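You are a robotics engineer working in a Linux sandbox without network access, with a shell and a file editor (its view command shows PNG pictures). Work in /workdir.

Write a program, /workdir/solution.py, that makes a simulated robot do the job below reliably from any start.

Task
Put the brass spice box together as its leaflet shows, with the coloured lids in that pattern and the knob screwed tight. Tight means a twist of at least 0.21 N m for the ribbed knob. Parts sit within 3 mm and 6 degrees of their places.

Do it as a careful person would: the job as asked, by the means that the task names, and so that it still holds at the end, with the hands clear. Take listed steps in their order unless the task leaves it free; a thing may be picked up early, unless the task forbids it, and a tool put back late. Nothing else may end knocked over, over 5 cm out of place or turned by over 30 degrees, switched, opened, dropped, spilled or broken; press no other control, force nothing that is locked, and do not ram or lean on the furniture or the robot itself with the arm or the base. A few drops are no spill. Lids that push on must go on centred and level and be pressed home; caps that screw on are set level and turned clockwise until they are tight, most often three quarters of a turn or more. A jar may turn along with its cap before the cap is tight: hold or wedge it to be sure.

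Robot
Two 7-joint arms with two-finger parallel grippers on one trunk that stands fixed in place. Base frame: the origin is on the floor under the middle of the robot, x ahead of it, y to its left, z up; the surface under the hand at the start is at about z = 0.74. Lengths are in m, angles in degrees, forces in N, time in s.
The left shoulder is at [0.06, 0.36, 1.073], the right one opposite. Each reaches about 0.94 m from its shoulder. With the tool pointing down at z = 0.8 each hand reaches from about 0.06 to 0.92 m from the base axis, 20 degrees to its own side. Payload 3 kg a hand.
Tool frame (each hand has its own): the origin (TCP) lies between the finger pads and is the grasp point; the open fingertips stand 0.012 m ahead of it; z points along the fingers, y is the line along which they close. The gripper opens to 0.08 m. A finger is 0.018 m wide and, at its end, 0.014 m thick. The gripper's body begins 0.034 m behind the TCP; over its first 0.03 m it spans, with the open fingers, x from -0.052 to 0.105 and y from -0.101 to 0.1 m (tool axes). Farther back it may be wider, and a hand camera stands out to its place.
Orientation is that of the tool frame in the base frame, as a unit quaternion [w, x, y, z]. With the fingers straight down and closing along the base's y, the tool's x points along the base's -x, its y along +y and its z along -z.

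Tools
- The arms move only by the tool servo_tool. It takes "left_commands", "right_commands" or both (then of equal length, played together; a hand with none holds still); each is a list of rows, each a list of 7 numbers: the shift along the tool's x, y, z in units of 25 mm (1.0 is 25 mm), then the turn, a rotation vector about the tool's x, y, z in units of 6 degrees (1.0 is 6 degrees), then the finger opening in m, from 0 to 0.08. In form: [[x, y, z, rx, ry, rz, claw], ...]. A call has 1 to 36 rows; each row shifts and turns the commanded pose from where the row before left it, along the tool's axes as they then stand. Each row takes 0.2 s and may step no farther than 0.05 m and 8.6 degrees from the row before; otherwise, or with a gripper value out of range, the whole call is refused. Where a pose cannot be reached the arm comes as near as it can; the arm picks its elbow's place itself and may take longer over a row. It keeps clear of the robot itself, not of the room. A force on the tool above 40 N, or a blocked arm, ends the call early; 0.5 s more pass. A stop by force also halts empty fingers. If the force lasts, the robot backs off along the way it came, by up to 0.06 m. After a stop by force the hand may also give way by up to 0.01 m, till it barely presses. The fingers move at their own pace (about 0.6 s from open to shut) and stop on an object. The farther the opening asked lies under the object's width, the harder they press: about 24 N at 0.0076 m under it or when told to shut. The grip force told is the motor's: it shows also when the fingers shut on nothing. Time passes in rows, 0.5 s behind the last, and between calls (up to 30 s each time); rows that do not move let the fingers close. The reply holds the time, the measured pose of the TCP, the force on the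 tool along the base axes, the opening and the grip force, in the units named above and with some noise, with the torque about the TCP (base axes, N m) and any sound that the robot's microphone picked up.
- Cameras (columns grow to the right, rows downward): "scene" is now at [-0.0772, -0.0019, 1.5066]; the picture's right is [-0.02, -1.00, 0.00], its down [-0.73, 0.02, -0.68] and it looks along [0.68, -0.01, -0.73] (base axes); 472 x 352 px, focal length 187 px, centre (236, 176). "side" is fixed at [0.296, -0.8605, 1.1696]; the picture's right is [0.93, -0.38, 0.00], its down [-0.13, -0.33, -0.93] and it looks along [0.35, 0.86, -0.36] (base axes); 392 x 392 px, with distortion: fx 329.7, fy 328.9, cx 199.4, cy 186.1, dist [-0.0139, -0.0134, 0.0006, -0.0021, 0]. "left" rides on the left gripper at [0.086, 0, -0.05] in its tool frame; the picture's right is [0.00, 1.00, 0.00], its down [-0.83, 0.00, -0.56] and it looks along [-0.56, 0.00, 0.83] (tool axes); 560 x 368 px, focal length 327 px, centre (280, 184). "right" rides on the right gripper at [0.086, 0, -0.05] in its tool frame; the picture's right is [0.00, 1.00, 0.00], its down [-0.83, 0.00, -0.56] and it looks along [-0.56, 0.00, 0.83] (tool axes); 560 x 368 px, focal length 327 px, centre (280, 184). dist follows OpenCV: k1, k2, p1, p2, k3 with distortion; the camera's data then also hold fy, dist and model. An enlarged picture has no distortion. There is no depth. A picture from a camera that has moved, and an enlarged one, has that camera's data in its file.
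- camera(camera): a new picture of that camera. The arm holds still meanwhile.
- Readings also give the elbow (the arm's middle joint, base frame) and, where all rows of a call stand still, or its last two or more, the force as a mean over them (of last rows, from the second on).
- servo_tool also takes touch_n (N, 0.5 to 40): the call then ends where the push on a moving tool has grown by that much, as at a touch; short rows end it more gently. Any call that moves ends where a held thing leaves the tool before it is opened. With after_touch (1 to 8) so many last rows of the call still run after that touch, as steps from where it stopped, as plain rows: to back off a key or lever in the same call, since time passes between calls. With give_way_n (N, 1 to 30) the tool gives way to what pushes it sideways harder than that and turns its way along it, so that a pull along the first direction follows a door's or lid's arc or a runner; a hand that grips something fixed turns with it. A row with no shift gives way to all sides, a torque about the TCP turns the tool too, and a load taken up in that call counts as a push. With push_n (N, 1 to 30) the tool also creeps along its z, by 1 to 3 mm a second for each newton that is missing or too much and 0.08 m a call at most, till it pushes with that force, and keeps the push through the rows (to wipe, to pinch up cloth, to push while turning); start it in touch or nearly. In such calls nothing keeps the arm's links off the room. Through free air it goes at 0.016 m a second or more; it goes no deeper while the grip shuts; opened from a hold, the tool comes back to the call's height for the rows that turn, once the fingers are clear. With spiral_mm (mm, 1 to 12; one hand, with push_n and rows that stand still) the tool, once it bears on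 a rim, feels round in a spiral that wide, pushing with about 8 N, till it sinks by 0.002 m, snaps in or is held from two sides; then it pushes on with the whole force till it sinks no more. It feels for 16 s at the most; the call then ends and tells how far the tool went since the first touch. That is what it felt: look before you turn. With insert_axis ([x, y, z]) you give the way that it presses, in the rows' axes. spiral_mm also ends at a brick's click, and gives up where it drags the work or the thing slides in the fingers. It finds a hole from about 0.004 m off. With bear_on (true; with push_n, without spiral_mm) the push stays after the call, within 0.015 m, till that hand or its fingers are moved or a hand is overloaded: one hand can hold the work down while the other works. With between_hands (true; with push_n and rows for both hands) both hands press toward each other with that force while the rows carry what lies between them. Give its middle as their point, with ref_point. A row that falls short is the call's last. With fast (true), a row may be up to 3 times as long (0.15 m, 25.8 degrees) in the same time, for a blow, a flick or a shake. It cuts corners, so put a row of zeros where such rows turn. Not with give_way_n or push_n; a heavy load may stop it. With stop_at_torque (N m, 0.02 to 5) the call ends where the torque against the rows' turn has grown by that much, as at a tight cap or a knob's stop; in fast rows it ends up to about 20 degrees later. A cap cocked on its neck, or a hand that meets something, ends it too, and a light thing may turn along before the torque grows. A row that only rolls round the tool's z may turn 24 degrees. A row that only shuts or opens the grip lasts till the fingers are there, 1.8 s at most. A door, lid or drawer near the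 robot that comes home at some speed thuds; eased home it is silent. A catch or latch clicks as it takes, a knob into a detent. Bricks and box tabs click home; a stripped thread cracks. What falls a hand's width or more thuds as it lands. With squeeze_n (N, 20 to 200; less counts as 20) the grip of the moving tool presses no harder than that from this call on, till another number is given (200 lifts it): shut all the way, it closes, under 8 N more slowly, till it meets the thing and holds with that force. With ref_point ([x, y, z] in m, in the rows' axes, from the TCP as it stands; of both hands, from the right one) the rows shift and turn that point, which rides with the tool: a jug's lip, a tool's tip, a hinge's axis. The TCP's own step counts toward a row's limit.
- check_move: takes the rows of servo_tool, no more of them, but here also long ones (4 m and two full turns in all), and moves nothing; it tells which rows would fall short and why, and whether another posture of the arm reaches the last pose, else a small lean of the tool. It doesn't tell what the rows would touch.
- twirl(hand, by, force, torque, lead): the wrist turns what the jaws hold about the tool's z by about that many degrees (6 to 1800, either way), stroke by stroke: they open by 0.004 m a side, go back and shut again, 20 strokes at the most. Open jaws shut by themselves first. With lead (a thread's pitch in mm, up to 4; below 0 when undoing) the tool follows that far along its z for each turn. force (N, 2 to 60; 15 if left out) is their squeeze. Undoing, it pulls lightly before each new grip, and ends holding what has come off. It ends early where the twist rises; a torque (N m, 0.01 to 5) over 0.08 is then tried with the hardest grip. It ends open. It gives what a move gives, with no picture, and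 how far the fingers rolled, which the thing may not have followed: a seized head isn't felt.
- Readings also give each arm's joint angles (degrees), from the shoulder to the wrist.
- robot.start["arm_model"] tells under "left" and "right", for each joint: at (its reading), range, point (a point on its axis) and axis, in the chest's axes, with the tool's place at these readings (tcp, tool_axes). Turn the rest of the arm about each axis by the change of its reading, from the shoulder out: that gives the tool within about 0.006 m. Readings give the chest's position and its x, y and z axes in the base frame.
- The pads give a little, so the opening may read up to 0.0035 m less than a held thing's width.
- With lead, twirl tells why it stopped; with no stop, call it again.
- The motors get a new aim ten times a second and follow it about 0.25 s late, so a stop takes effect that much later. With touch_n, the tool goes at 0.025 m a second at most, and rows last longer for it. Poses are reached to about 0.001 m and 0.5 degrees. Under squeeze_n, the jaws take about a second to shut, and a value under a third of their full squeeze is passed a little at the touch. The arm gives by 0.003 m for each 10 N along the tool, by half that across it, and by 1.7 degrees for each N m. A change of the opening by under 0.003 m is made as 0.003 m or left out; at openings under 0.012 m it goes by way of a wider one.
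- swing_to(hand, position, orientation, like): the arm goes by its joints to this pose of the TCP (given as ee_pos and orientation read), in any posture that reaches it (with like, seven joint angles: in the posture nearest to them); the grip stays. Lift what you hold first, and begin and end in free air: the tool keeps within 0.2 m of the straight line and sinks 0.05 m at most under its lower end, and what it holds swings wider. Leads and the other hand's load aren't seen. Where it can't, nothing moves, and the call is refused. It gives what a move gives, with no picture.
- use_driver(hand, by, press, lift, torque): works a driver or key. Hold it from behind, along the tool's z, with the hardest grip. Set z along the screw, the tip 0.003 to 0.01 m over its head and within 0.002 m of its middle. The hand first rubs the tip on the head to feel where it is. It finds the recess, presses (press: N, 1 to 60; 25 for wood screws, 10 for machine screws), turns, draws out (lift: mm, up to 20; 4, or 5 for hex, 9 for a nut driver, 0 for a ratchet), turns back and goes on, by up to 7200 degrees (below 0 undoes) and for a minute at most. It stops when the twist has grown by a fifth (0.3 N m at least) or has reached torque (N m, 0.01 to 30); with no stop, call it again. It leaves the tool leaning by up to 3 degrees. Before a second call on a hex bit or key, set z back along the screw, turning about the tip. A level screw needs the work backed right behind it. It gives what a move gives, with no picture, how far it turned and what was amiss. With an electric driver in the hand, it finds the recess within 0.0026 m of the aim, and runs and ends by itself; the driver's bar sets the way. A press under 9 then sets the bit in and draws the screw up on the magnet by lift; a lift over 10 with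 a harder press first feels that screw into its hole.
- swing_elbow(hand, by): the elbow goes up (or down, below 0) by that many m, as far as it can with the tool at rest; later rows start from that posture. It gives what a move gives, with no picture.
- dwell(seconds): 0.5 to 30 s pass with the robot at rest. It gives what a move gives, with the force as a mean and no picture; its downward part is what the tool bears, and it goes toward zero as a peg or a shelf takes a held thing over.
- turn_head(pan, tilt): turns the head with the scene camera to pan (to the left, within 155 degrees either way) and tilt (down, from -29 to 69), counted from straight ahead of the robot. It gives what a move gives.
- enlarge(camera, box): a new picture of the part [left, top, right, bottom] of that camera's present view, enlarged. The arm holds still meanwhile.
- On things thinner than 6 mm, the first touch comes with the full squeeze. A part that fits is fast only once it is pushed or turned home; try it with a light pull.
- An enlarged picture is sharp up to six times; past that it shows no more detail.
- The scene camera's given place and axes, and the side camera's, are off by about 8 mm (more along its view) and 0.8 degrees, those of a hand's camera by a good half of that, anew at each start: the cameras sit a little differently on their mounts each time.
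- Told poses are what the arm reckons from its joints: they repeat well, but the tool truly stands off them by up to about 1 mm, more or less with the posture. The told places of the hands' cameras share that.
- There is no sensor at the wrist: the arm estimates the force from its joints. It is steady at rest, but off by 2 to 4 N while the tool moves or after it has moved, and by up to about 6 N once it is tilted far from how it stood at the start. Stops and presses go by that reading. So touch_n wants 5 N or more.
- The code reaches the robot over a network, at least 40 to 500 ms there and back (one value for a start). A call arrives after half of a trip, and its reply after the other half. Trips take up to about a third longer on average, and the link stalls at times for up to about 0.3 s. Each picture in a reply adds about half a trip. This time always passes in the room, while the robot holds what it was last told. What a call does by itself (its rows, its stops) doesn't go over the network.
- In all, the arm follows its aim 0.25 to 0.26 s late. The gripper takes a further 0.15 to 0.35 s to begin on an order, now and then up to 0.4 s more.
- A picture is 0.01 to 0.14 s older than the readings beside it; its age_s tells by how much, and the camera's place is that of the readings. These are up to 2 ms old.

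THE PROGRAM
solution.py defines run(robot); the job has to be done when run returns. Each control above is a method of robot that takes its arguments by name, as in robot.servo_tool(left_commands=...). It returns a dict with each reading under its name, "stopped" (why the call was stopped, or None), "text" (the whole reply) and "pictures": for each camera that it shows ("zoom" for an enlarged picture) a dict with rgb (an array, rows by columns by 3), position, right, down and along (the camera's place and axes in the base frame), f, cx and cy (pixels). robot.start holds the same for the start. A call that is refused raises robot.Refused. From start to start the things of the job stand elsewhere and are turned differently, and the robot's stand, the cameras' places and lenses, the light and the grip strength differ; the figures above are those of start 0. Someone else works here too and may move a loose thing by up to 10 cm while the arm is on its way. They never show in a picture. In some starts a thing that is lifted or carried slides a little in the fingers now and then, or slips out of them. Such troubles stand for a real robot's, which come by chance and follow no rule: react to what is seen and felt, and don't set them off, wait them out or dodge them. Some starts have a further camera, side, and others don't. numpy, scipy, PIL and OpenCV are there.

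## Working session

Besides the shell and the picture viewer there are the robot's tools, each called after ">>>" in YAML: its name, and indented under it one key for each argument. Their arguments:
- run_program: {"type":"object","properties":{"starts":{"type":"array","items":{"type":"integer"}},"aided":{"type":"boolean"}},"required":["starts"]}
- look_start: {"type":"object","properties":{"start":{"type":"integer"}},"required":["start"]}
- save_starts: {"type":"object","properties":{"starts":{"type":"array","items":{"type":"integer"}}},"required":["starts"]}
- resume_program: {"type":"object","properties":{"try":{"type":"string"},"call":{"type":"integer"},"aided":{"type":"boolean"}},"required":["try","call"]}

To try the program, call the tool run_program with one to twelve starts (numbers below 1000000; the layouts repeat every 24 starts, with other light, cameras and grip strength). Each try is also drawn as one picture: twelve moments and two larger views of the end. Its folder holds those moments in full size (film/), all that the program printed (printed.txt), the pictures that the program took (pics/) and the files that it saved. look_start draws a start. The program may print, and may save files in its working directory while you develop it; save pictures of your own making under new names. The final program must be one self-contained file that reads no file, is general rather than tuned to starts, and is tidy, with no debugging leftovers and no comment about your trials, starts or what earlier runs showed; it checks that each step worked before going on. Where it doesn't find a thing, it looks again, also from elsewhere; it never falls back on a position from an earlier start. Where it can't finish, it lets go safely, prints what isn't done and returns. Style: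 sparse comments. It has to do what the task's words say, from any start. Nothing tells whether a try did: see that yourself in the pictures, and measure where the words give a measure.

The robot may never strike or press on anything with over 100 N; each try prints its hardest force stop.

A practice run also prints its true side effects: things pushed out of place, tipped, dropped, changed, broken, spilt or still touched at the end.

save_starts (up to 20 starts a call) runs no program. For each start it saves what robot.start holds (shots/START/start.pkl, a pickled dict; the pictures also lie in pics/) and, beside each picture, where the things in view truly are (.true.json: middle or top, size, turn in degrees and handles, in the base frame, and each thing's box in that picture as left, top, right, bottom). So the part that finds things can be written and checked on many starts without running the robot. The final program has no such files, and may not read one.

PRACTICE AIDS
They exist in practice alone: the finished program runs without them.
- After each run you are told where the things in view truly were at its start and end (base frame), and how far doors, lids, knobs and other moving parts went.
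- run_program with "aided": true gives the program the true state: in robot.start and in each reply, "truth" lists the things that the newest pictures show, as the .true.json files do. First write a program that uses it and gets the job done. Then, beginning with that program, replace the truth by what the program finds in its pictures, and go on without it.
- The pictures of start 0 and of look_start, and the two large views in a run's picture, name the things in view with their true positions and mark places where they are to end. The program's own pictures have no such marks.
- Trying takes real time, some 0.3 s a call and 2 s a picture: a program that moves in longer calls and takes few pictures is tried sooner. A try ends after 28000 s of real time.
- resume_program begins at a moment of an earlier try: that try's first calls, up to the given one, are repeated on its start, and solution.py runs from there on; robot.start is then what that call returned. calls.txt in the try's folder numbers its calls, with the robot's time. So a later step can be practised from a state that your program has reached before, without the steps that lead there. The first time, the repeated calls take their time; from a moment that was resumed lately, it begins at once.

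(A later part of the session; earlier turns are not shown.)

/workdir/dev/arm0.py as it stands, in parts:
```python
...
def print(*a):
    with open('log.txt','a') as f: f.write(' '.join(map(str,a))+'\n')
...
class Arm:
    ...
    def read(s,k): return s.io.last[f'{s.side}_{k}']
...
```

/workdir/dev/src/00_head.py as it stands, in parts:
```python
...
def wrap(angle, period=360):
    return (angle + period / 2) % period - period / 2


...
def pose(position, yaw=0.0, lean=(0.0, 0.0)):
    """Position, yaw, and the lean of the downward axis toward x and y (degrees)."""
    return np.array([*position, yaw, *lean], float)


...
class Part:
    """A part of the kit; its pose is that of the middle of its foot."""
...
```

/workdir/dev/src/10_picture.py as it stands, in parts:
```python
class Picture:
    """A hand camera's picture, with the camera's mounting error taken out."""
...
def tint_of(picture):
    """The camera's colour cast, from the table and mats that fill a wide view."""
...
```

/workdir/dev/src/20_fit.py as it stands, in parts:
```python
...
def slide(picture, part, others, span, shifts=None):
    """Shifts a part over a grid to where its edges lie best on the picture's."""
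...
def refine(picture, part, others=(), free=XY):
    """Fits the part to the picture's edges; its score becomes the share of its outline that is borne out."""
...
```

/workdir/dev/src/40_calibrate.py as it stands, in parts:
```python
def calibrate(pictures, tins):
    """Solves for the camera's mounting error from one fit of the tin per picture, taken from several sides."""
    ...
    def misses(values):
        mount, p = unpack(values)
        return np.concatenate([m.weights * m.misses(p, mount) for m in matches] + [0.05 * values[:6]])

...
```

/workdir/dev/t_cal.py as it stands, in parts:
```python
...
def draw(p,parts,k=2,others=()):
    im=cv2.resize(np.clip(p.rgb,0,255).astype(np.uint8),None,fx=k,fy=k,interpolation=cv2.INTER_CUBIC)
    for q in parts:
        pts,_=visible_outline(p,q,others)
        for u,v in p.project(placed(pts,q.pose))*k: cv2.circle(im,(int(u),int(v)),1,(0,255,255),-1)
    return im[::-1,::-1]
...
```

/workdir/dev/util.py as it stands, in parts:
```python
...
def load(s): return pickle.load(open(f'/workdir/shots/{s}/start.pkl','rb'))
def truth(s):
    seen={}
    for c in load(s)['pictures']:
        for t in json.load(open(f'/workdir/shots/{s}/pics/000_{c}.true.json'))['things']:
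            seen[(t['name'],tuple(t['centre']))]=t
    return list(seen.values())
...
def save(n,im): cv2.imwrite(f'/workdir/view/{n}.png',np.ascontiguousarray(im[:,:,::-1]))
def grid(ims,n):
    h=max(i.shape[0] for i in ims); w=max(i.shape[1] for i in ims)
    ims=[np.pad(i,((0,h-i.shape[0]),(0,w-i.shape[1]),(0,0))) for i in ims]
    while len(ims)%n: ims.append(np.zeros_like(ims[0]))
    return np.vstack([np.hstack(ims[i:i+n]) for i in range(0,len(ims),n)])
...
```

```bash
cd /workdir && ls && ls dev dev/src && cat dev/src/00_head.py dev/src/10_picture.py
```

```text
dev
pics
runs
shots
solution.py
start0
view
dev:
arm0.py
base.py
cal.pkl
cal0r.npy
e1.py
e2.py
e3.py
e4.py
e5.py
e5h.py
e6.py
e6h.py
e7.py
e8.py
fit1.py
fitlib.py
mont.py
prof.py
src
t_cal.py
t_colour.py
t_dims.py
t_prof.py
t_true.py
truecal.pkl
util.py
v.py

dev/src:
00_head.py
10_picture.py
20_fit.py
40_calibrate.py
"""Assembles the brass spice box after its leaflet."""
from dataclasses import dataclass, field, replace

import cv2
import numpy as np
from scipy.optimize import least_squares
from scipy.spatial.transform import Rotation

TABLE = 0.74
FINGERTIP = 0.012
DOWN = np.diag([-1.0, 1.0, -1.0])

SEAT_PITCH = 0.056
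SEAT_TOP = 0.011
TIN_FLOOR = 0.004
TIN_SHOULDER = 0.022
LID_PLUG = 0.0055
GLASS_TOP = 0.039
BOSS_TOP = 0.051


@dataclass(frozen=True)
class Shape:
    """A turned part. Edges are (radius, height, visible arc), walls (radius, foot, top)."""
    radius: float
    height: float
    edges: tuple
    walls: tuple = ()
    grip_width: float = 0.0
    grip_height: float = 0.0


SHAPES = {
    "tin": Shape(0.097, 0.031, ((0.089, 0.031, "all"), (0.091, 0.031, "all"), (0.0925, 0.0285, "all"),
                                (0.0965, 0.0235, "all"), (0.0965, 0.001, "near"), (0.089, TIN_FLOOR, "far"))),
    "seat": Shape(0.0245, SEAT_TOP, ((0.023, SEAT_TOP, "near"), (0.0216, 0.0096, "far"), (0.0245, SEAT_TOP, "all"),
                                     (0.0216, TIN_FLOOR, "far"), (0.0245, TIN_FLOOR, "near"))),
    "cup": Shape(0.021, 0.034, ((0.021, 0.034, "all"), (0.0186, 0.034, "all"), (0.021, 0.0008, "near")),
                 ((0.021, 0.002, 0.032),), 0.042, 0.022),
    "lid": Shape(0.021, 0.020, ((0.0211, 0.0086, "all"), (0.0207, 0.006, "near"), (0.006, 0.0198, "all")),
                 ((0.0063, 0.012, 0.018),), 0.0125, 0.012),
    "cover": Shape(0.0975, 0.067, ((0.085, GLASS_TOP, "all"), (0.0975, 0.001, "near"), (0.0975, 0.033, "far"),
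                                   (0.011, BOSS_TOP, "all")), ((0.011, 0.041, 0.050),), 0.022, 0.0405),
    "washer": Shape(0.016, 0.006, ((0.016, 0.006, "all"), (0.016, 0.0, "near"), (0.0044, 0.006, "all")),
                    (), 0.032, 0.001),
    "knob": Shape(0.015, 0.028, ((0.0115, 0.027, "all"), (0.0087, 0.0, "near")),
                  ((0.015, 0.015, 0.023), (0.0085, 0.001, 0.005)), 0.030, 0.011),
}
LID_COLOURS = ("white", "red", "green", "blue")


def unit(angle):
    a = np.radians(angle)
    return np.stack([np.cos(a), np.sin(a)], -1)


def heading(vector):
    return np.degrees(np.arctan2(vector[1], vector[0]))


def wrap(angle, period=360):
    return (angle + period / 2) % period - period / 2


def gap(a, b):
    return float(np.hypot(a[0] - b[0], a[1] - b[1]))


def ramp(value, low, high):
    return np.clip((value - low) / (high - low), 0, 1)


def pose(position, yaw=0.0, lean=(0.0, 0.0)):
    """Position, yaw, and the lean of the downward axis toward x and y (degrees)."""
    return np.array([*position, yaw, *lean], float)


def turn_of(p):
    lean = Rotation.from_rotvec([p[5], -p[4], 0], degrees=True)
    return (lean * Rotation.from_euler("z", p[3], degrees=True)).as_matrix()


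def tool_axes(p):
    return turn_of(p) @ DOWN


def pose_from(position, turn, near_yaw):
    down = -turn[:, 2]
    sideways = np.hypot(down[0], down[1])
    lean = down[:2] / max(sideways, 1e-9) * np.degrees(np.arctan2(sideways, -down[2]))
    yaw = heading((turn_of(pose(position, 0, lean)).T @ turn)[:, 0])
    return pose(position, near_yaw + wrap(yaw - near_yaw), lean)


def ring(radius, height, count=24):
    return np.c_[radius * unit(np.arange(count) * 360 / count), np.full(count, height)]


def box_corners(xs, ys, zs):
    return np.array([(x, y, z) for x in xs for y in ys for z in zs])


@dataclass(eq=False)
class Part:
    """A part of the kit; its pose is that of the middle of its foot."""
    kind: str
    colour: str
    pose: np.ndarray
    score: float = 0.0

    @property
    def shape(self):
        return SHAPES[self.kind]

    @property
    def xy(self):
        return self.pose[:2]

    def __str__(self):
        return self.kind if self.colour == "brass" else f"{self.colour} {self.kind}"

    def moved(self, new_pose):
        return replace(self, pose=np.array(new_pose, float))


def seat_offsets():
    return np.vstack([[0, 0], SEAT_PITCH * unit(np.arange(6) * 60)])


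def seats_of(tin):
    """The middle seat first, then the six around it, anticlockwise."""
    return tin.xy + seat_offsets() @ turn_of(tin.pose)[:2, :2].T


class Picture:
    """A hand camera's picture, with the camera's mounting error taken out."""

    def __init__(self, shot, tool, opening, mount, tint):
        self.rgb = cv2.GaussianBlur(shot["rgb"].astype(np.float32), (0, 0), 0.6)
        self.f, self.centre = shot["f"], np.array([shot["cx"], shot["cy"]])
        self.told_eye = np.array(shot["position"])
        self.told_axes = np.column_stack([shot["right"], shot["down"], shot["along"]])
        self.tool, self.opening = tool, opening
        self.set_mount(mount)
        self.colours = self.classify(tint)

    def set_mount(self, mount):
        self.eye, self.axes = self.mounted(mount)
        self.clear = self.mask_fingers(margin=0.002 if mount.any() else 0.007)

    def mounted(self, mount):
        return (self.told_eye + self.told_axes @ mount[:3],
                self.told_axes @ Rotation.from_rotvec(mount[3:]).as_matrix())

    def project(self, points, mount=None):
        eye, axes = (self.eye, self.axes) if mount is None else self.mounted(mount)
        local = (points - eye) @ axes
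        return self.centre + self.f * local[..., :2] / np.maximum(local[..., 2:], 1e-3)

    def rays(self, pixels):
        flat = (np.asarray(pixels, float) - self.centre) / self.f
        return np.concatenate([flat, np.ones_like(flat[..., :1])], -1) @ self.axes.T

    def on_level(self, pixels, z):
        rays = self.rays(pixels)
        return self.eye + rays * (z - self.eye[2]) / np.minimum(rays[..., 2:], -1e-3)

    def sample(self, image, pixels):
        if not pixels.size:
            return np.zeros(pixels.shape[:-1] + image.shape[2:])
        flat = (pixels.reshape(-1, pixels.shape[-2], 2) - 0.5).astype(np.float32)
        values = cv2.remap(image, flat, None, cv2.INTER_LINEAR, borderMode=cv2.BORDER_CONSTANT)
        return values.reshape(pixels.shape[:-1] + image.shape[2:])

    def shows(self, points):
        return self.sample(self.clear, self.project(points)) > 0.99

    def mask_fingers(self, margin):
        clear = np.ones(self.rgb.shape[:2], np.float32)
        inner = self.opening / 2 - margin
        blocks = ((0.009, 0.014, (-0.007, FINGERTIP + margin)), (0.011, 0.027, (-0.034, -0.022)))
        for side in (-1, 1):
            tip, root = (box_corners((-x - margin, x + margin), (side * inner, side * (inner + y + 2 * margin)), zs)
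                         for x, y, zs in blocks)
            for corners in (tip, np.vstack([tip[::2], root])):
                pixels = self.project(self.tool[:3] + corners @ tool_axes(self.tool).T)
                cv2.fillConvexPoly(clear, cv2.convexHull(np.round(pixels).astype(np.int32)), 0)
        clear[:3] = clear[-3:] = clear[:, :3] = clear[:, -3:] = 0
        return clear

    def chroma(self):
        logs = np.log(self.rgb + 4)
        return logs[..., 0] - logs[..., 1], logs[..., 2] - logs[..., 1]

    def classify(self, tint):
        red, blue = (c - t for c, t in zip(self.chroma(), tint))
        light = self.rgb.mean(2)
        usual = np.median(light)
        pale = ramp(np.hypot(red - 0.08, blue + 0.10), 0.27, 0.17)
        colours = {
            "brass": ramp(-blue - 0.7 * red, 0.16, 0.30) * ramp(red, -0.15, -0.03) * ramp(-blue, 0.25, 0.40),
            "red": ramp(red + 0.6 * blue, 0.33, 0.50) * ramp(blue + 0.5 * red, 0.0, 0.1),
            "orange": ramp(red, 0.42, 0.55) * ramp(blue + 0.45 * red, 0.0, -0.1) * ramp(-blue - red, 0.45, 0.25),
            "green": ramp(-red, 0.05, 0.25) * ramp(-blue, 0.05, 0.2),
            "blue": ramp(blue, 0.08, 0.25) * ramp(blue - red, 0.25, 0.45),
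            "white": pale * ramp(light / usual, 1.15, 1.4),
            "glare": ramp(self.rgb[..., :2].min(2), 215, 240),
        }
        colours["shiny brass"] = np.maximum(colours["brass"], 0.8 * colours["glare"])
        return {name: value.astype(np.float32) for name, value in colours.items()}


def tint_of(picture):
    """The camera's colour cast, from the table and mats that fill a wide view."""
    red, blue = picture.chroma()
    green = np.median(red + blue) / 2
    warm = np.clip(np.median(red - blue) / 2 - 0.2, -0.05, 0.05)
    return green + warm, green - warm
```

```bash
cd /workdir && cat dev/src/20_fit.py dev/src/40_calibrate.py && cat dev/t_cal.py dev/t_true.py
```

```text
def outline(shape, eye):
    """Points and tangents of a shape's edges as seen from eye, all in the shape's own frame."""
    points, tangents = [], []
    for radius, height, arc in shape.edges:
        circle = ring(radius, height, int(np.clip(radius * 2400, 24, 120)))
        normals = circle * [1, 1, 0] / radius
        sight = eye - circle
        facing = (normals * sight).sum(1) / np.linalg.norm(sight, axis=1)
        keep = {"all": facing < 2, "near": facing > 0.03, "far": facing < -0.03}[arc]
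        points.append(circle[keep])
        tangents.append(np.cross([0, 0, 1], normals[keep]))
    reach = np.hypot(eye[0], eye[1])
    for radius, foot, top in shape.walls:
        if reach > 0.3 * eye[2] + radius:
            heights = np.linspace(foot, top, max(4, int((top - foot) / 0.002)))
            for side in (-1, 1):
                xy = radius * unit(heading(eye) + side * np.degrees(np.arccos(radius / reach)))
                points.append(np.array([[*xy, z] for z in heights]))
                tangents.append(np.tile([0.0, 0.0, 1.0], (len(heights), 1)))
    return np.vstack(points), np.vstack(tangents)


def sight_at(points, eye, z):
    return points[:, :2] + (eye - points)[:, :2] * ((z - points[:, 2]) / (eye[2] - points[:, 2]))[:, None]


def hidden_by(points, eye, xy, radius, foot, top):
    """Whether an upright cylinder stands between the points and the eye."""
    low = sight_at(points, eye, np.maximum(points[:, 2], foot))
    run = sight_at(points, eye, min(top, eye[2])) - low
    along = np.clip(((xy - low) * run).sum(1) / np.maximum((run ** 2).sum(1), 1e-12), 0, 1)
    return (points[:, 2] < top - 0.001) & (np.linalg.norm(low + along[:, None] * run - xy, axis=1) < radius)


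def cylinders_of(part):
    x, y, z = part.pose[:3]
    if part.kind == "lid":
        return [((x, y), 0.022, z, z + 0.010), ((x, y), 0.0075, z, z + 0.021)]
    if part.kind == "cover":
        return [((x, y), 0.012, z + GLASS_TOP, z + BOSS_TOP), ((x, y), 0.005, z + BOSS_TOP, z + 0.068)]
    return [((x, y), part.shape.radius + 0.001, z, z + part.shape.height)]


def own_cylinders(part):
    """The portions of a part that hide some of its own edges."""
    x, y, z = part.pose[:3]
    portions = {"lid": (0.007, 0.010, 0.021), "cover": (0.0046, BOSS_TOP + 0.001, 0.068), "knob": (0.0145, 0.013, 0.024)}
    if part.kind not in portions:
        return []
    radius, foot, top = portions[part.kind]
    return [((x, y), radius, z + foot, z + top)]


def placed(points, p):
    return p[:3] + points @ turn_of(p).T


def visible_outline(picture, part, others):
    eye = (picture.eye - part.pose[:3]) @ turn_of(part.pose)
    points, tangents = outline(part.shape, eye)
    if part.kind == "tin":
        for offset in np.c_[seat_offsets(), np.zeros(7)]:
            seat, along = outline(SHAPES["seat"], eye - offset)
            seat += offset
            keep = np.linalg.norm(sight_at(seat, eye, part.shape.height), axis=1) < 0.087
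            points, tangents = np.vstack([points, seat[keep]]), np.vstack([tangents, along[keep]])
    world = placed(points, part.pose)
    keep = picture.shows(world)
    for cylinder in own_cylinders(part) + [c for other in others for c in cylinders_of(other)]:
        keep &= ~hidden_by(world, picture.eye, *cylinder)
    return points[keep], tangents[keep]


def image_normals(picture, points, tangents, p):
    pixels = picture.project(placed(points, p))
    along = picture.project(placed(points + 1e-4 * tangents, p)) - pixels
    return pixels, along[:, ::-1] * [1, -1] / np.linalg.norm(along, axis=1, keepdims=True)


def edge_strength(picture, pixels, normals):
    step = picture.sample(picture.rgb, pixels + 0.7 * normals) - picture.sample(picture.rgb, pixels - 0.7 * normals)
    return np.linalg.norm(step, axis=-1)


def pixels_per_metre(picture, part):
    return picture.f / max((part.pose[:3] + [0, 0, part.shape.height / 2] - picture.eye) @ picture.axes[:, 2], 0.03)


def slide(picture, part, others, span, shifts=None):
    """Shifts a part over a grid to where its edges lie best on the picture's."""
    points, tangents = visible_outline(picture, part, others)
    if len(points) < 12:
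        return part
    if shifts is None:
        step = max(0.8 / pixels_per_metre(picture, part), span / 12)
        line = np.arange(-round(span / step), round(span / step) + 1) * step
        shifts = box_corners(line, line, [0.0])
    _, normals = image_normals(picture, points, tangents, part.pose)
    strength = edge_strength(picture, picture.project(placed(points, part.pose) + shifts[:, None]), normals)
    best = shifts[np.argmax((strength / (strength + 25)).mean(1))]
    return part.moved(part.pose + [*best, 0, 0, 0])


@dataclass
class Match:
    """Model points paired with the picture's edges."""
    picture: Picture
    points: np.ndarray
    pixels: np.ndarray
    normals: np.ndarray
    weights: np.ndarray

    def misses(self, p, mount=None):
        return ((self.picture.project(placed(self.points, p), mount) - self.pixels) * self.normals).sum(1)


def match_edges(picture, part, others, window):
    points, tangents = visible_outline(picture, part, others)
    if len(points) < 12:
        return None
    pixels, normals = image_normals(picture, points, tangents, part.pose)
    offsets = np.arange(-window, window + 0.01, 0.25)
    strength = edge_strength(picture, pixels[:, None] + offsets[:, None] * normals[:, None], normals[:, None])
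    peaks = (strength[:, 1:-1] >= strength[:, :-2]) & (strength[:, 1:-1] > strength[:, 2:])
    merit = peaks * np.sqrt(strength[:, 1:-1]) * np.exp(-(offsets[1:-1] / window) ** 2)
    best = merit.argmax(1) + 1
    peak = strength[np.arange(len(best)), best] * (merit.max(1) > 0)
    return Match(picture, points, pixels + offsets[best, None] * normals, normals, ramp(peak, 3, 20))


XY, XYZ, XY_YAW, FREE = (0, 1), (0, 1, 2), (0, 1, 3), (0, 1, 2, 4, 5)
POSE_UNITS = np.array([0.001, 0.001, 0.001, 1.0, 1.0, 1.0])


def refine(picture, part, others=(), free=XY):
    """Fits the part to the picture's edges; its score becomes the share of its outline that is borne out."""
    free = list(free)
    scale = pixels_per_metre(picture, part)
    for window in (max(2.5, 0.0012 * scale), max(2.0, 0.0007 * scale), max(1.5, 0.0005 * scale)):
        match = match_edges(picture, part, others, window)
        if match is None:
            return replace(part, score=0.0)

        def shifted(change):
            p = part.pose.copy()
            p[free] += change * POSE_UNITS[free]
            return p

        fit = least_squares(lambda c: np.r_[match.weights * match.misses(shifted(c)), 0.2 * c],
                            np.zeros(len(free)), loss="cauchy", f_scale=window / 4, max_nfev=12)
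        part = part.moved(shifted(fit.x))
    tolerance = max(0.8, 0.0003 * scale)
    return replace(part, score=float(np.mean(match.weights * (np.abs(match.misses(part.pose)) < tolerance))))


def turn_tin(picture, tin, others=()):
    """Finds which way the seats lie."""
    def merit(candidate):
        points, tangents = visible_outline(picture, candidate, others)
        if len(points) < 12:
            return 0
        strength = edge_strength(picture, *image_normals(picture, points, tangents, candidate.pose))
        return np.mean(strength / (strength + 25))
    return max((tin.moved(tin.pose + [0, 0, 0, turn, 0, 0]) for turn in np.arange(-30, 30, 1.5)), key=merit)


def calibrate(pictures, tins):
    """Solves for the camera's mounting error from one fit of the tin per picture, taken from several sides."""
    mount_units = np.array([0.001] * 3 + [np.radians(0.1)] * 3)
    turns = [wrap(tin.pose[3] - tins[0].pose[3], 60) for tin in tins]
    tins = [tin.moved([*tin.pose[:3], tins[0].pose[3] + turn, *tin.pose[4:]]) for tin, turn in zip(tins, turns)]
    guess = np.r_[np.zeros(6), np.mean([tin.xy for tin in tins], 0) * 1000, tins[0].pose[3]]

    def unpack(values):
        return values[:6] * mount_units, pose([*values[6:8] / 1000, TABLE], values[8])

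    def misses(values):
        mount, p = unpack(values)
        return np.concatenate([m.weights * m.misses(p, mount) for m in matches] + [0.05 * values[:6]])

    for window, slack in ((2.0, 4.0), (3.0, 1.0), (2.0, 0.5), (1.5, 0.4)):
        matches = [m for m in (match_edges(picture, tin, (), window) for picture, tin in zip(pictures, tins)) if m]
        guess = least_squares(misses, guess, loss="cauchy", f_scale=slack, max_nfev=25).x
        mount, p = unpack(guess)
        tins = [tins[0].moved(p)] * len(pictures)
        for picture in pictures:
            picture.set_mount(mount)
    return mount, replace(tins[0], score=min(np.mean(m.weights * (np.abs(m.misses(p)) < 0.8)) for m in matches))


from util import *
exec(''.join(open(f).read() for f in sorted(glob.glob('src/[0-4]*.py'))))
def P(s,n,mount=np.zeros(6)):
    p=pic(s,n); side=n.split('_')[0]
    q=pic(s,side+'_s1'); t=tint_of(Picture(q,q['tool'],q['opening'],np.zeros(6),(0,0)))
    return Picture(p,p['tool'],p['opening'],mount,t)
def T(s): return pickle.load(open(SETS[s]+'/truth.pkl','rb'))
def draw(p,parts,k=2,others=()):
    im=cv2.resize(np.clip(p.rgb,0,255).astype(np.uint8),None,fx=k,fy=k,interpolation=cv2.INTER_CUBIC)
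    for q in parts:
        pts,_=visible_outline(p,q,others)
        for u,v in p.project(placed(pts,q.pose))*k: cv2.circle(im,(int(u),int(v)),1,(0,255,255),-1)
    return im[::-1,::-1]
if __name__=='__main__':
  out={}
  for s in SETS:
    t=[t for t in T(s) if 'tin' in t['name']][0]
    ps=[P(s,f'right_c{k}') for k in range(4)]
    tins=[]
    for p in ps:
        q=Part('tin','brass',pose([*t['centre'][:2],TABLE],t['yaw']))
        q=max((slide(p,q.moved(q.pose+[0,0,dz,0,0,0]),(),0.012) for dz in (0,)),key=lambda q:0)
        for i in range(2): q=refine(p,q,(),(0,1,2,3,4,5))
        tins.append(q)
    m,tin=calibrate(ps,tins)
    out[s]=(m,tin.pose)
    print(s,np.round([q.score for q in tins],2),'mount',np.round(m[:3]*1000,1),np.round(np.degrees(m[3:]),2),'err',np.round((tin.xy-t['centre'][:2])*1000,1),round(wrap(tin.pose[3]-t['yaw'],60),1),round(tin.score,2))
    if s==0: save('a',grid([draw(p,[tin],1.4) for p in ps],2))
  pickle.dump(out,open('cal.pkl','wb'))
# dev-only: mounts from cups at their true places
from t_cal import *
import os
def topart(t):
    k='tin' if 'tin' in t['name'] else 'cover' if 'cover' in t['name'] else 'lid' if 'lid' in t['name'] else 'cup'
    z=t['foot_top_z'][0]
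    return Part(k,t['name'].split()[0] if k=='lid' else 'brass',pose([*t['centre'][:2],z],t['yaw']))
def shots(s):
    out=[]
    for f in sorted(glob.glob(SETS[s]+'/right_*.pkl')):
        out.append((f,pickle.load(open(f,'rb')),T(s)))
    for f in sorted(glob.glob(f'/workdir/runs/008_start{s}/*_[ace].pkl')):
        p=pickle.load(open(f,'rb'))
        if p['side']=='right': out.append((f,p,p['truth']))
    return out
def mk(p,m): return Picture(p,p['tool'],p['opening'],m,(0,0))
if __name__=='__main__':
  SHAPES['cup']=replace(SHAPES['cup'],edges=((0.021,0.034,'all'),))
  cal=pickle.load(open('cal.pkl','rb')); res={}
  U=np.array([0.001]*3+[np.radians(0.1)]*3)
  for s in SETS:
    m=cal[s][0]*(s not in (6,9,16)); S=[(mk(p,m),[topart(t) for t in tr]) for f,p,tr in shots(s)]
    items=[]
    for p,parts in S:
        for q in parts:
            if q.kind=='cup' and q.pose[2]<0.745 and p.shows(q.pose[:3]+ring(0.021,0.034)).mean()>0.9:
                o=[o for o in parts if o is not q and o.kind in('cup','lid')]
                items.append([p,q,o,refine(p,slide(p,q,o,0.012),o)])
    x=m/U
    for it,(w,sl) in enumerate(((1.5,3),(2.5,1),(2,0.6),(1.5,0.5))):
        M=[(match_edges(p,f if it==0 else q,o,w),q) for p,q,o,f in items]; M=[(a,q) for a,q in M if a]
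        x=least_squares(lambda x:np.concatenate([a.weights*a.misses(q.pose,x*U) for a,q in M]),x,loss='cauchy',f_scale=sl).x
        for p,_ in S: p.set_mount(x*U)
    e=np.array([(refine(p,q,o).xy-q.xy)*1000 for p,q,o,f in items])
    print(s,len(items),np.round(x[:3],1),np.round(x[3:]/10,2),'resid mm',np.median(np.abs(e),0).round(2),np.percentile(np.abs(e),90).round(2)); res[s]=x*U
  pickle.dump(res,open('truecal.pkl','wb'))
```

```bash
cd /workdir && cat dev/arm0.py dev/e8.py dev/util.py
```

```text
import numpy as np, cv2, pickle, time
from scipy.spatial.transform import Rotation as Rot
def print(*a):
    with open('log.txt','a') as f: f.write(' '.join(map(str,a))+'\n')
DOWN=np.diag([-1.,1,-1])
def frame(yaw,lean):
    return (Rot.from_rotvec([lean[1],-lean[0],0],degrees=True)*Rot.from_euler('z',yaw,degrees=True)).as_matrix()@DOWN
def pose(p,yaw=0,lean=(0,0)): return np.array([*p,yaw,*lean],float)
def unit(a): return np.array([np.cos(np.radians(a)),np.sin(np.radians(a))])
class IO:
    def __init__(s,robot): s.robot=robot; s.last=robot.start
    def call(s,name,**kw):
        r=getattr(s.robot,name)(**kw)
        if 'left_ee_pos' in r: s.last=r
        return r
class Arm:
    def __init__(s,io,side):
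        s.io,s.side=io,side; s.sign=1 if side=='left' else -1
        s.shoulder=np.array([0.06,0.36*s.sign]); s.claw=min(0.08,s.read('opening')); s.aim=np.zeros(6); s.aim=s.pose()
    def read(s,k): return s.io.last[f'{s.side}_{k}']
    def pose(s):
        w,x,y,z=s.read('orientation'); R=Rot.from_quat([x,y,z,w]).as_matrix()
        h=R[:2,2]; n=np.linalg.norm(h); lean=h/max(n,1e-9)*np.degrees(np.arctan2(n,-R[2,2]))
        F=frame(0,lean); M=F.T@R; yaw=-np.degrees(np.arctan2(M[1,0],M[0,0]))
        yaw=s.aim[3]+(yaw-s.aim[3]+180)%360-180
        return pose(s.read('ee_pos'),yaw,lean)
    def bearing(s,p): d=np.array(p[:2])-s.shoulder; return np.degrees(np.arctan2(d[1],d[0]))
    def move(s,goal,claw=None,step=0.04,hold=0,**kw):
        if claw is not None: s.claw=claw
        d=goal-s.aim
        n=max(1,int(np.ceil(max(np.linalg.norm(d[:3])/step,np.linalg.norm(d[3:])/8))))
        P=[s.aim+d*i/n for i in range(n+1)]+[goal]*hold
        rows=[]
        for a,b in zip(P,P[1:]):
            Ra,Rb=frame(a[3],a[4:]),frame(b[3],b[4:])
            rows.append([float(v) for v in (*(Ra.T@(b[:3]-a[:3])/0.025),*(Rot.from_matrix(Ra.T@Rb).as_rotvec(degrees=True)/6),s.claw)])
        s.aim=goal.copy()
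        while rows:
            r=s.io.call('servo_tool',**{s.side+'_commands':rows[:36]},**kw); rows=rows[36:]
            if r['stopped']: break
        e=s.pose()-goal
        print('move',s.side,np.round(goal,4).tolist(),'err',np.round(e[:3]*1000,1),np.round(e[3:],2),'F',s.read('wrist_force'),s.read('wrist_torque')[2],'op',s.read('opening'),s.read('gripper_force'),r['stopped'],'t',r['clock'],s.read('joint angles'))
        if r['stopped'] or np.linalg.norm(e[:3])>0.005 or np.linalg.norm(e[3:])>3:
            print('   !!',[l for l in r['text'].split('\n') if not l.startswith(('left_','right_','chest','head','clock'))]); s.aim=s.pose()
        return r
    def cam(s,name=None,box=None):
        r=s.io.call('camera',camera=s.side) if box is None else s.io.call('enlarge',camera=s.side,box=box)
        p=r['pictures']['zoom' if box is not None else s.side]; p['side']=s.side; p['tool']=s.pose(); p['opening']=s.read('opening')
        if name: pickle.dump(p,open(name+'.pkl','wb'))
        return p
def run(robot):
    io=IO(robot); L,R=Arm(io,'left'),Arm(io,'right')
    T=robot.start['truth']; pickle.dump(T,open('truth.pkl','wb'))
    def shot(a,name):
        r=io.call('camera',camera=a.side); p=r['pictures'][a.side]; p['side']=a.side; p['tool']=a.pose(); p['opening']=a.read('opening'); p['truth']=r.get('truth')
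        pickle.dump(p,open(f'{a.side}_{name}.pkl','wb')); return p
    tin=np.array([t['centre'] for t in T if 'tin' in t['name']][0])
    L.move(pose([0.4,0.45,1.05]))
    for a in (R,L):
        sg=a.sign
        a.move(pose([0.45,0.2*sg,1.08],0,(-25,0)),claw=0,hold=1); shot(a,'s0')
        a.move(pose([0.64,0.2*sg,1.1],0,(-5,0)),hold=1); shot(a,'s1')
        az=a.bearing(tin)
        for k,(dy,z,back,side) in enumerate([(90,0.92,0.04,0.07),(0,0.86,0.0,0),(-90,0.92,0.04,-0.07),(-180,0.86,0.0,0)]):
            yaw=az+sg*dy
            P=tin[:2]-back*unit(yaw)+side*sg*unit(yaw+90)*-1
            d=P-a.shoulder; P=a.shoulder+d*min(1,0.68/np.linalg.norm(d)); P[0]=min(P[0],0.64)
            a.move(pose([*P,z],yaw),hold=1); shot(a,f'c{k}')
        a.move(pose([0.4,0.45*sg,1.05]))
import pickle, numpy as np, cv2, json
def load(s): return pickle.load(open(f'/workdir/shots/{s}/start.pkl','rb'))
def truth(s):
    seen={}
    for c in load(s)['pictures']:
        for t in json.load(open(f'/workdir/shots/{s}/pics/000_{c}.true.json'))['things']:
            seen[(t['name'],tuple(t['centre']))]=t
    return list(seen.values())
def proj(p,X):
    d=np.asarray(X,float)-p['position']; z=d@p['along']
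    return np.stack([p['cx']+p['f']*(d@p['right'])/z,p['cy']+p['f']*(d@p['down'])/z],-1)
def ray(p,u,v):
    return p['along']+(u-p['cx'])/p['f']*p['right']+(v-p['cy'])/p['f']*p['down']
def onz(p,u,v,z):
    r=ray(p,u,v); return p['position']+r*(z-p['position'][2])/r[2]
def ortho(p,z,x0,x1,y0,y1,res):
    xs=np.arange(x1,x0,-res); ys=np.arange(y1,y0,-res)
    X=np.stack([*np.meshgrid(xs,ys,indexing='ij'),np.full((len(xs),len(ys)),z)],-1)
    uv=proj(p,X).astype(np.float32)-0.5
    return cv2.remap(p['rgb'],uv[...,0],uv[...,1],cv2.INTER_CUBIC)
def save(n,im): cv2.imwrite(f'/workdir/view/{n}.png',np.ascontiguousarray(im[:,:,::-1]))
def grid(ims,n):
    h=max(i.shape[0] for i in ims); w=max(i.shape[1] for i in ims)
    ims=[np.pad(i,((0,h-i.shape[0]),(0,w-i.shape[1]),(0,0))) for i in ims]
    while len(ims)%n: ims.append(np.zeros_like(ims[0]))
    return np.vstack([np.hstack(ims[i:i+n]) for i in range(0,len(ims),n)])
import glob
SETS={int(d.split('start')[-1]):d for d in sorted(glob.glob('/workdir/runs/00[67]_start*'))}
def pic(s,n): return pickle.load(open(f'{SETS[s]}/{n}.pkl','rb'))
```

```bash
cd /workdir/dev && cat > t16.py <<'EOF'
from t_cal import *
from t_true import topart
S16={int(d.split('start')[-1]):d for d in sorted(glob.glob('/workdir/runs/016_start*'),key=lambda d:int(d.split('start')[-1]))}
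def raw(s,n): return pickle.load(open(f'{S16[s]}/{n}.pkl','rb'))
def P16(s,n,mount=np.zeros(6)):
    p=raw(s,n); side=n.split('_')[0]
    q=raw(s,side+'_s1'); t=tint_of(Picture(q,q['tool'],q['opening'],np.zeros(6),(0,0)))
    return Picture(p,p['tool'],p['opening'],mount,t)
def T16(s):
    seen={}
    for f in [None]+sorted(glob.glob(S16[s]+'/*_[sc]?.pkl')):
        tr=pickle.load(open(S16[s]+'/truth.pkl','rb')) if f is None else pickle.load(open(f,'rb'))['truth']
        for t in tr or []: seen[(t['name'],tuple(np.round(t['centre'],3)))]=t
    return list(seen.values())
if __name__=='__main__':
  true=pickle.load(open('truecal.pkl','rb')); out={}
  import time
  for s in S16:
   for side in ('right','left'):
    t=[t for t in T16(s) if 'tin' in t['name']][0]
    ps=[P16(s,f'{side}_c{k}') for k in range(4)]
    tins=[]; t0=time.time()
    for p in ps:
        q=Part('tin','brass',pose([*t['centre'][:2],TABLE],t['yaw']))
        q=slide(p,q,(),0.012)
        for i in range(2): q=refine(p,q,(),(0,1,2,3,4,5))
        tins.append(q)
    m,tin=calibrate(ps,tins)
    out[s,side]=(m,tin.pose)
    print(s,side[0],np.round([q.score for q in tins],2),np.round(m[:3]*1000,1),np.round(np.degrees(m[3:]),2),'err',np.round((tin.xy-t['centre'][:2])*1000,1),round(wrap(tin.pose[3]-t['yaw'],60),1),round(tin.score,2),round(time.time()-t0,1))
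    if side=='right' and s in true: print('      true',np.round(true[s][:3]*1000,1),np.round(np.degrees(true[s][3:]),2))
    if s==0: save('a'+side,grid([draw(p,[tin],1.2) for p in ps],2))
  pickle.dump(out,open('cal16.pkl','wb'))
EOF
python t16.py
```

```text
0 r [0.61 0.6  0.67 0.54] [ 0.6 -0.4 -0.6] [-0.33 -0.55  0.04] err [0.5 0.2] 0.4 0.49 1.9
      true [ 1.   0.3 -0.7] [-0.17 -0.72 -0.09]
0 l [0.65 0.49 0.57 0.58] [7.  1.3 1.4] [-0.26  0.22  0.48] err [ 0.1 -0. ] 0.4 0.48 2.1
2 r [0.6  0.59 0.66 0.47] [1.2 1.3 2.7] [ 0.1   0.48 -0.35] err [-0.  0.] 0.1 0.55 2.1
2 l [0.46 0.37 0.42 0.26] [-8.  -6.  -4.2] [-1.06  1.1  -1.07] err [ 0.6 -1.3] 1.4 0.27 1.7
4 r [0.59 0.48 0.7  0.51] [-4.7 -0.2  0.8] [-0.11 -0.1   0.18] err [ 0.8 -1. ] -0.2 0.44 1.3
      true [-4.1  0.1  2.9] [-0.15 -0.06  0.04]
4 l [0.7  0.46 0.73 0.45] [ 0.2 -0.5  2.5] [-0.19 -0.43  0.2 ] err [-0.7  1.4] -0.4 0.48 1.4
5 r [0.61 0.49 0.57 0.5 ] [ 1.8 -2.9 -0.1] [ 0.17 -0.19  0.08] err [ 0.2 -0.2] 0.3 0.42 1.6
5 l [0.58 0.38 0.47 0.41] [ 3.9 -0.7  0.7] [-0.17 -0.12 -0.44] err [-0.4 -0.6] 0.5 0.35 1.6
6 r [0.4  0.35 0.37 0.3 ] [ 1.1 -1.6  3. ] [ 0.35 -0.92  1.95] err [-0.9  0.2] -2.1 0.31 1.7
      true [-1.  -1.2  9. ] [ 0.25 -0.32 -0.14]
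6 l [0.57 0.34 0.5  0.39] [-3.3  2.   5.3] [-0.19 -0.13  0.47] err [-0.2 -0. ] -0.1 0.42 2.6
8 r [0.66 0.47 0.63 0.41] [ 0.5 -3.5 -9.1] [ 0.16  0.53 -0.32] err [-0.4 -0.1] 0.7 0.61 2.3
8 l [0.42 0.31 0.36 0.24] [-13.    1.9  -2.5] [-0.03  2.66 -1.07] err [-0.  -2.2] 2.3 0.26 1.4
9 r [0.44 0.4  0.49 0.42] [-8.4  3.   8.3] [-0.07  1.1  -2.15] err [-0.8  2.9] 2.1 0.42 1.4
      true [-4.3  3.7 10.9] [-0.04 -0.14 -0.43]
9 l [0.51 0.36 0.5  0.33] [0.8 2.9 3.3] [ 0.72 -1.13  1.75] err [1.4 1.4] -2.3 0.32 1.8
10 r [0.65 0.62 0.68 0.56] [-1.9 -0.4  0.6] [0.14 0.1  0.18] err [ 0.1 -0.1] 0.2 0.56 2.2
      true [-1.9  0.   0.4] [0.14 0.28 0.18]
10 l [0.7  0.5  0.59 0.49] [-0.4 -0.2 -2.9] [-0.29 -0.4   0.31] err [-0.7 -0.1] 0.1 0.52 1.7
15 r [0.56 0.41 0.55 0.41] [ 0.3 -1.4  1.4] [-0.3   0.9  -1.12] err [ 0.3 -0.3] 1.6 0.41 1.6
15 l [0.72 0.61 0.68 0.58] [ 0.2 -0.2 -1.5] [ 0.26  0.38 -0.7 ] err [-1.1  0.1] 0.2 0.6 1.5
16 r [0.55 0.48 0.56 0.36] [-4.8  3.5 -2. ] [-0.15  0.8  -0.65] err [0.  1.2] 0.7 0.42 2.1
      true [-3.8  3.7 -3.2] [ 0.04  0.32 -0.41]
16 l [0.69 0.54 0.69 0.46] [-2.8  1.9 -3.8] [ 0.15 -0.38 -0.62] err [-0.2  0.4] 0.1 0.55 2.1
17 r [0.49 0.45 0.51 0.41] [ 3.7 -8.7 -4.2] [-1.65 -0.38  3.52] err [ 0.3 -0.2] -3.8 0.32 1.5
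17 l [0.4  0.39 0.42 0.39] [ 0.2 -4.4 -2.2] [-1.38 -0.75  3.28] err [0.  0.2] -3.8 0.32 1.7
22 r [0.7  0.63 0.7  0.58] [-1.3  2.7  3.5] [-0.74 -0.32  0.03] err [-0.5 -0.4] -0.3 0.6 2.7
22 l [0.68 0.42 0.59 0.59] [ 4.  -4.2 -1.2] [0.05 0.24 0.12] err [-1.4  0.3] -0.2 0.53 2.5
```

```bash
cd /workdir/dev && python - <<'EOF'
import re
s=open('src/40_calibrate.py').read()
s=s.replace("""        return np.concatenate([m.weights * m.misses(p, mount) for m in matches] + [0.05 * values[:6]])
""","""        return np.r_[softened(np.concatenate([m.weights * m.misses(p, mount) for m in matches]), slack), PRIOR * values[:6]]
""").replace("""least_squares(misses, guess, loss="cauchy", f_scale=slack, max_nfev=25).x""","""least_squares(misses, guess, max_nfev=25).x""")
s=s.replace("def calibrate(","""PRIOR = 1.0
def softened(misses, slack):
    return np.sign(misses) * slack * np.sqrt(np.log1p((misses / slack) ** 2))


def calibrate(""")
open('src/40_calibrate.py','w').write(s)
EOF
python t16.py
```

```text
0 r [0.61 0.6  0.67 0.54] [ 0.2 -0.  -0.6] [-0.24 -0.45  0.02] err [0.5 0.2] 0.4 0.48 2.4
      true [ 1.   0.3 -0.7] [-0.17 -0.72 -0.09]
0 l [0.65 0.49 0.57 0.58] [7.  1.5 1.4] [-0.22  0.24  0.38] err [ 0.1 -0.1] 0.5 0.49 2.2
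2 r [0.6  0.59 0.66 0.47] [1.6 1.2 2.7] [ 0.05  0.32 -0.02] err [ 0.1 -0.1] -0.3 0.55 2.1
2 l [0.46 0.37 0.42 0.26] [-4.6 -2.5 -5.1] [-0.21  0.17 -0.06] err [ 0.9 -0.9] 0.0 0.27 4.5
4 r [0.59 0.48 0.7  0.51] [-4.6 -0.1  0.8] [-0.07 -0.1   0.03] err [ 0.8 -0.9] -0.1 0.46 1.9
      true [-4.1  0.1  2.9] [-0.15 -0.06  0.04]
4 l [0.7  0.46 0.73 0.45] [-0.3 -0.3  2.6] [-0.15 -0.27 -0.01] err [-0.8  1.5] -0.1 0.48 2.2
5 r [0.61 0.49 0.57 0.5 ] [ 1.4 -2.8 -0.1] [ 0.17 -0.07 -0.01] err [ 0.2 -0.3] 0.5 0.43 1.9
5 l [0.58 0.38 0.47 0.41] [ 3.3 -0.3  0.7] [-0.08 -0.   -0.17] err [-0.3 -0.5] 0.3 0.37 1.9
6 r [0.4  0.35 0.37 0.3 ] [-0.6 -1.8  3.9] [ 0.31 -0.32  0.7 ] err [-0.1 -0.4] -0.7 0.34 2.0
      true [-1.  -1.2  9. ] [ 0.25 -0.32 -0.14]
6 l [0.57 0.34 0.5  0.39] [-3.3  2.1  5.1] [-0.16 -0.1   0.26] err [-0.4 -0.2] 0.1 0.42 2.4
8 r [0.66 0.47 0.63 0.41] [ 1.1 -3.5 -9. ] [0.16 0.35 0.02] err [-0.2 -0.5] 0.3 0.6 3.8
8 l [0.42 0.31 0.36 0.24] [-4.8  1.9 -3.6] [0.02 0.44 0.07] err [ 0.3 -2.4] 0.3 0.26 2.5
9 r [0.44 0.4  0.49 0.42] [-5.3  2.8  8.1] [-0.09 -0.05  0.01] err [ 2.  -0.1] -0.4 0.41 2.0
      true [-4.3  3.7 10.9] [-0.04 -0.14 -0.43]
9 l [0.51 0.36 0.5  0.33] [-1.4  1.1  3.6] [ 0.21 -0.31 -0.04] err [1.  0.9] -0.1 0.34 1.9
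10 r [0.65 0.62 0.68 0.56] [-1.9 -0.5  0.6] [0.11 0.08 0.15] err [ 0.1 -0.1] 0.2 0.57 1.7
      true [-1.9  0.   0.4] [0.14 0.28 0.18]
10 l [0.7  0.5  0.59 0.49] [-0.6  0.3 -2.9] [-0.19 -0.35  0.24] err [-0.7 -0.1] 0.2 0.51 1.8
15 r [0.56 0.41 0.55 0.41] [ 2.1 -1.4  2. ] [-0.34  0.26  0.02] err [ 0.1 -0.6] 0.3 0.41 1.6
15 l [0.72 0.61 0.68 0.58] [ 0.6 -0.4 -1.5] [ 0.22  0.21 -0.18] err [-1.2 -0.1] -0.4 0.6 1.1
16 r [0.55 0.48 0.56 0.36] [-2.8  3.7 -1.8] [-0.08  0.21 -0.  ] err [0.3 0.6] -0.1 0.42 1.4
      true [-3.8  3.7 -3.2] [ 0.04  0.32 -0.41]
16 l [0.69 0.54 0.69 0.46] [-3.   1.8 -3.8] [ 0.14 -0.36 -0.41] err [-0.2  0.4] -0.1 0.55 1.2
17 r [0.49 0.45 0.51 0.41] [ 2.9 -5.2 -4.8] [-0.74  0.1   0.04] err [ 0.5 -0.5] -0.3 0.33 1.2
17 l [0.4  0.39 0.42 0.39] [-1.5 -1.4 -2.9] [-0.75  0.03  0.35] err [-0.3 -0.4] -0.7 0.26 1.1
22 r [0.7  0.63 0.7  0.58] [-1.4  3.4  3.5] [-0.57 -0.28  0.02] err [-0.5 -0.4] -0.3 0.57 0.9
22 l [0.68 0.42 0.59 0.59] [ 4.  -4.1 -1.3] [0.09 0.24 0.11] err [-1.4  0.3] -0.2 0.52 1.0
```

```bash
cd /workdir/dev && cat > t_v.py <<'EOF'
from t16 import *
cal=pickle.load(open('cal16.pkl','rb'))
ims=[]
for s,side in ((17,'right'),(6,'right'),(8,'left')):
    m,tp=cal[s,side]
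    for k in (0,1):
        p=P16(s,f'{side}_c{k}',m); ims.append(draw(p,[Part('tin','brass',tp)],1.3))
save('a',grid(ims,2))
EOF
python t_v.py
```

```text
(no output)
```

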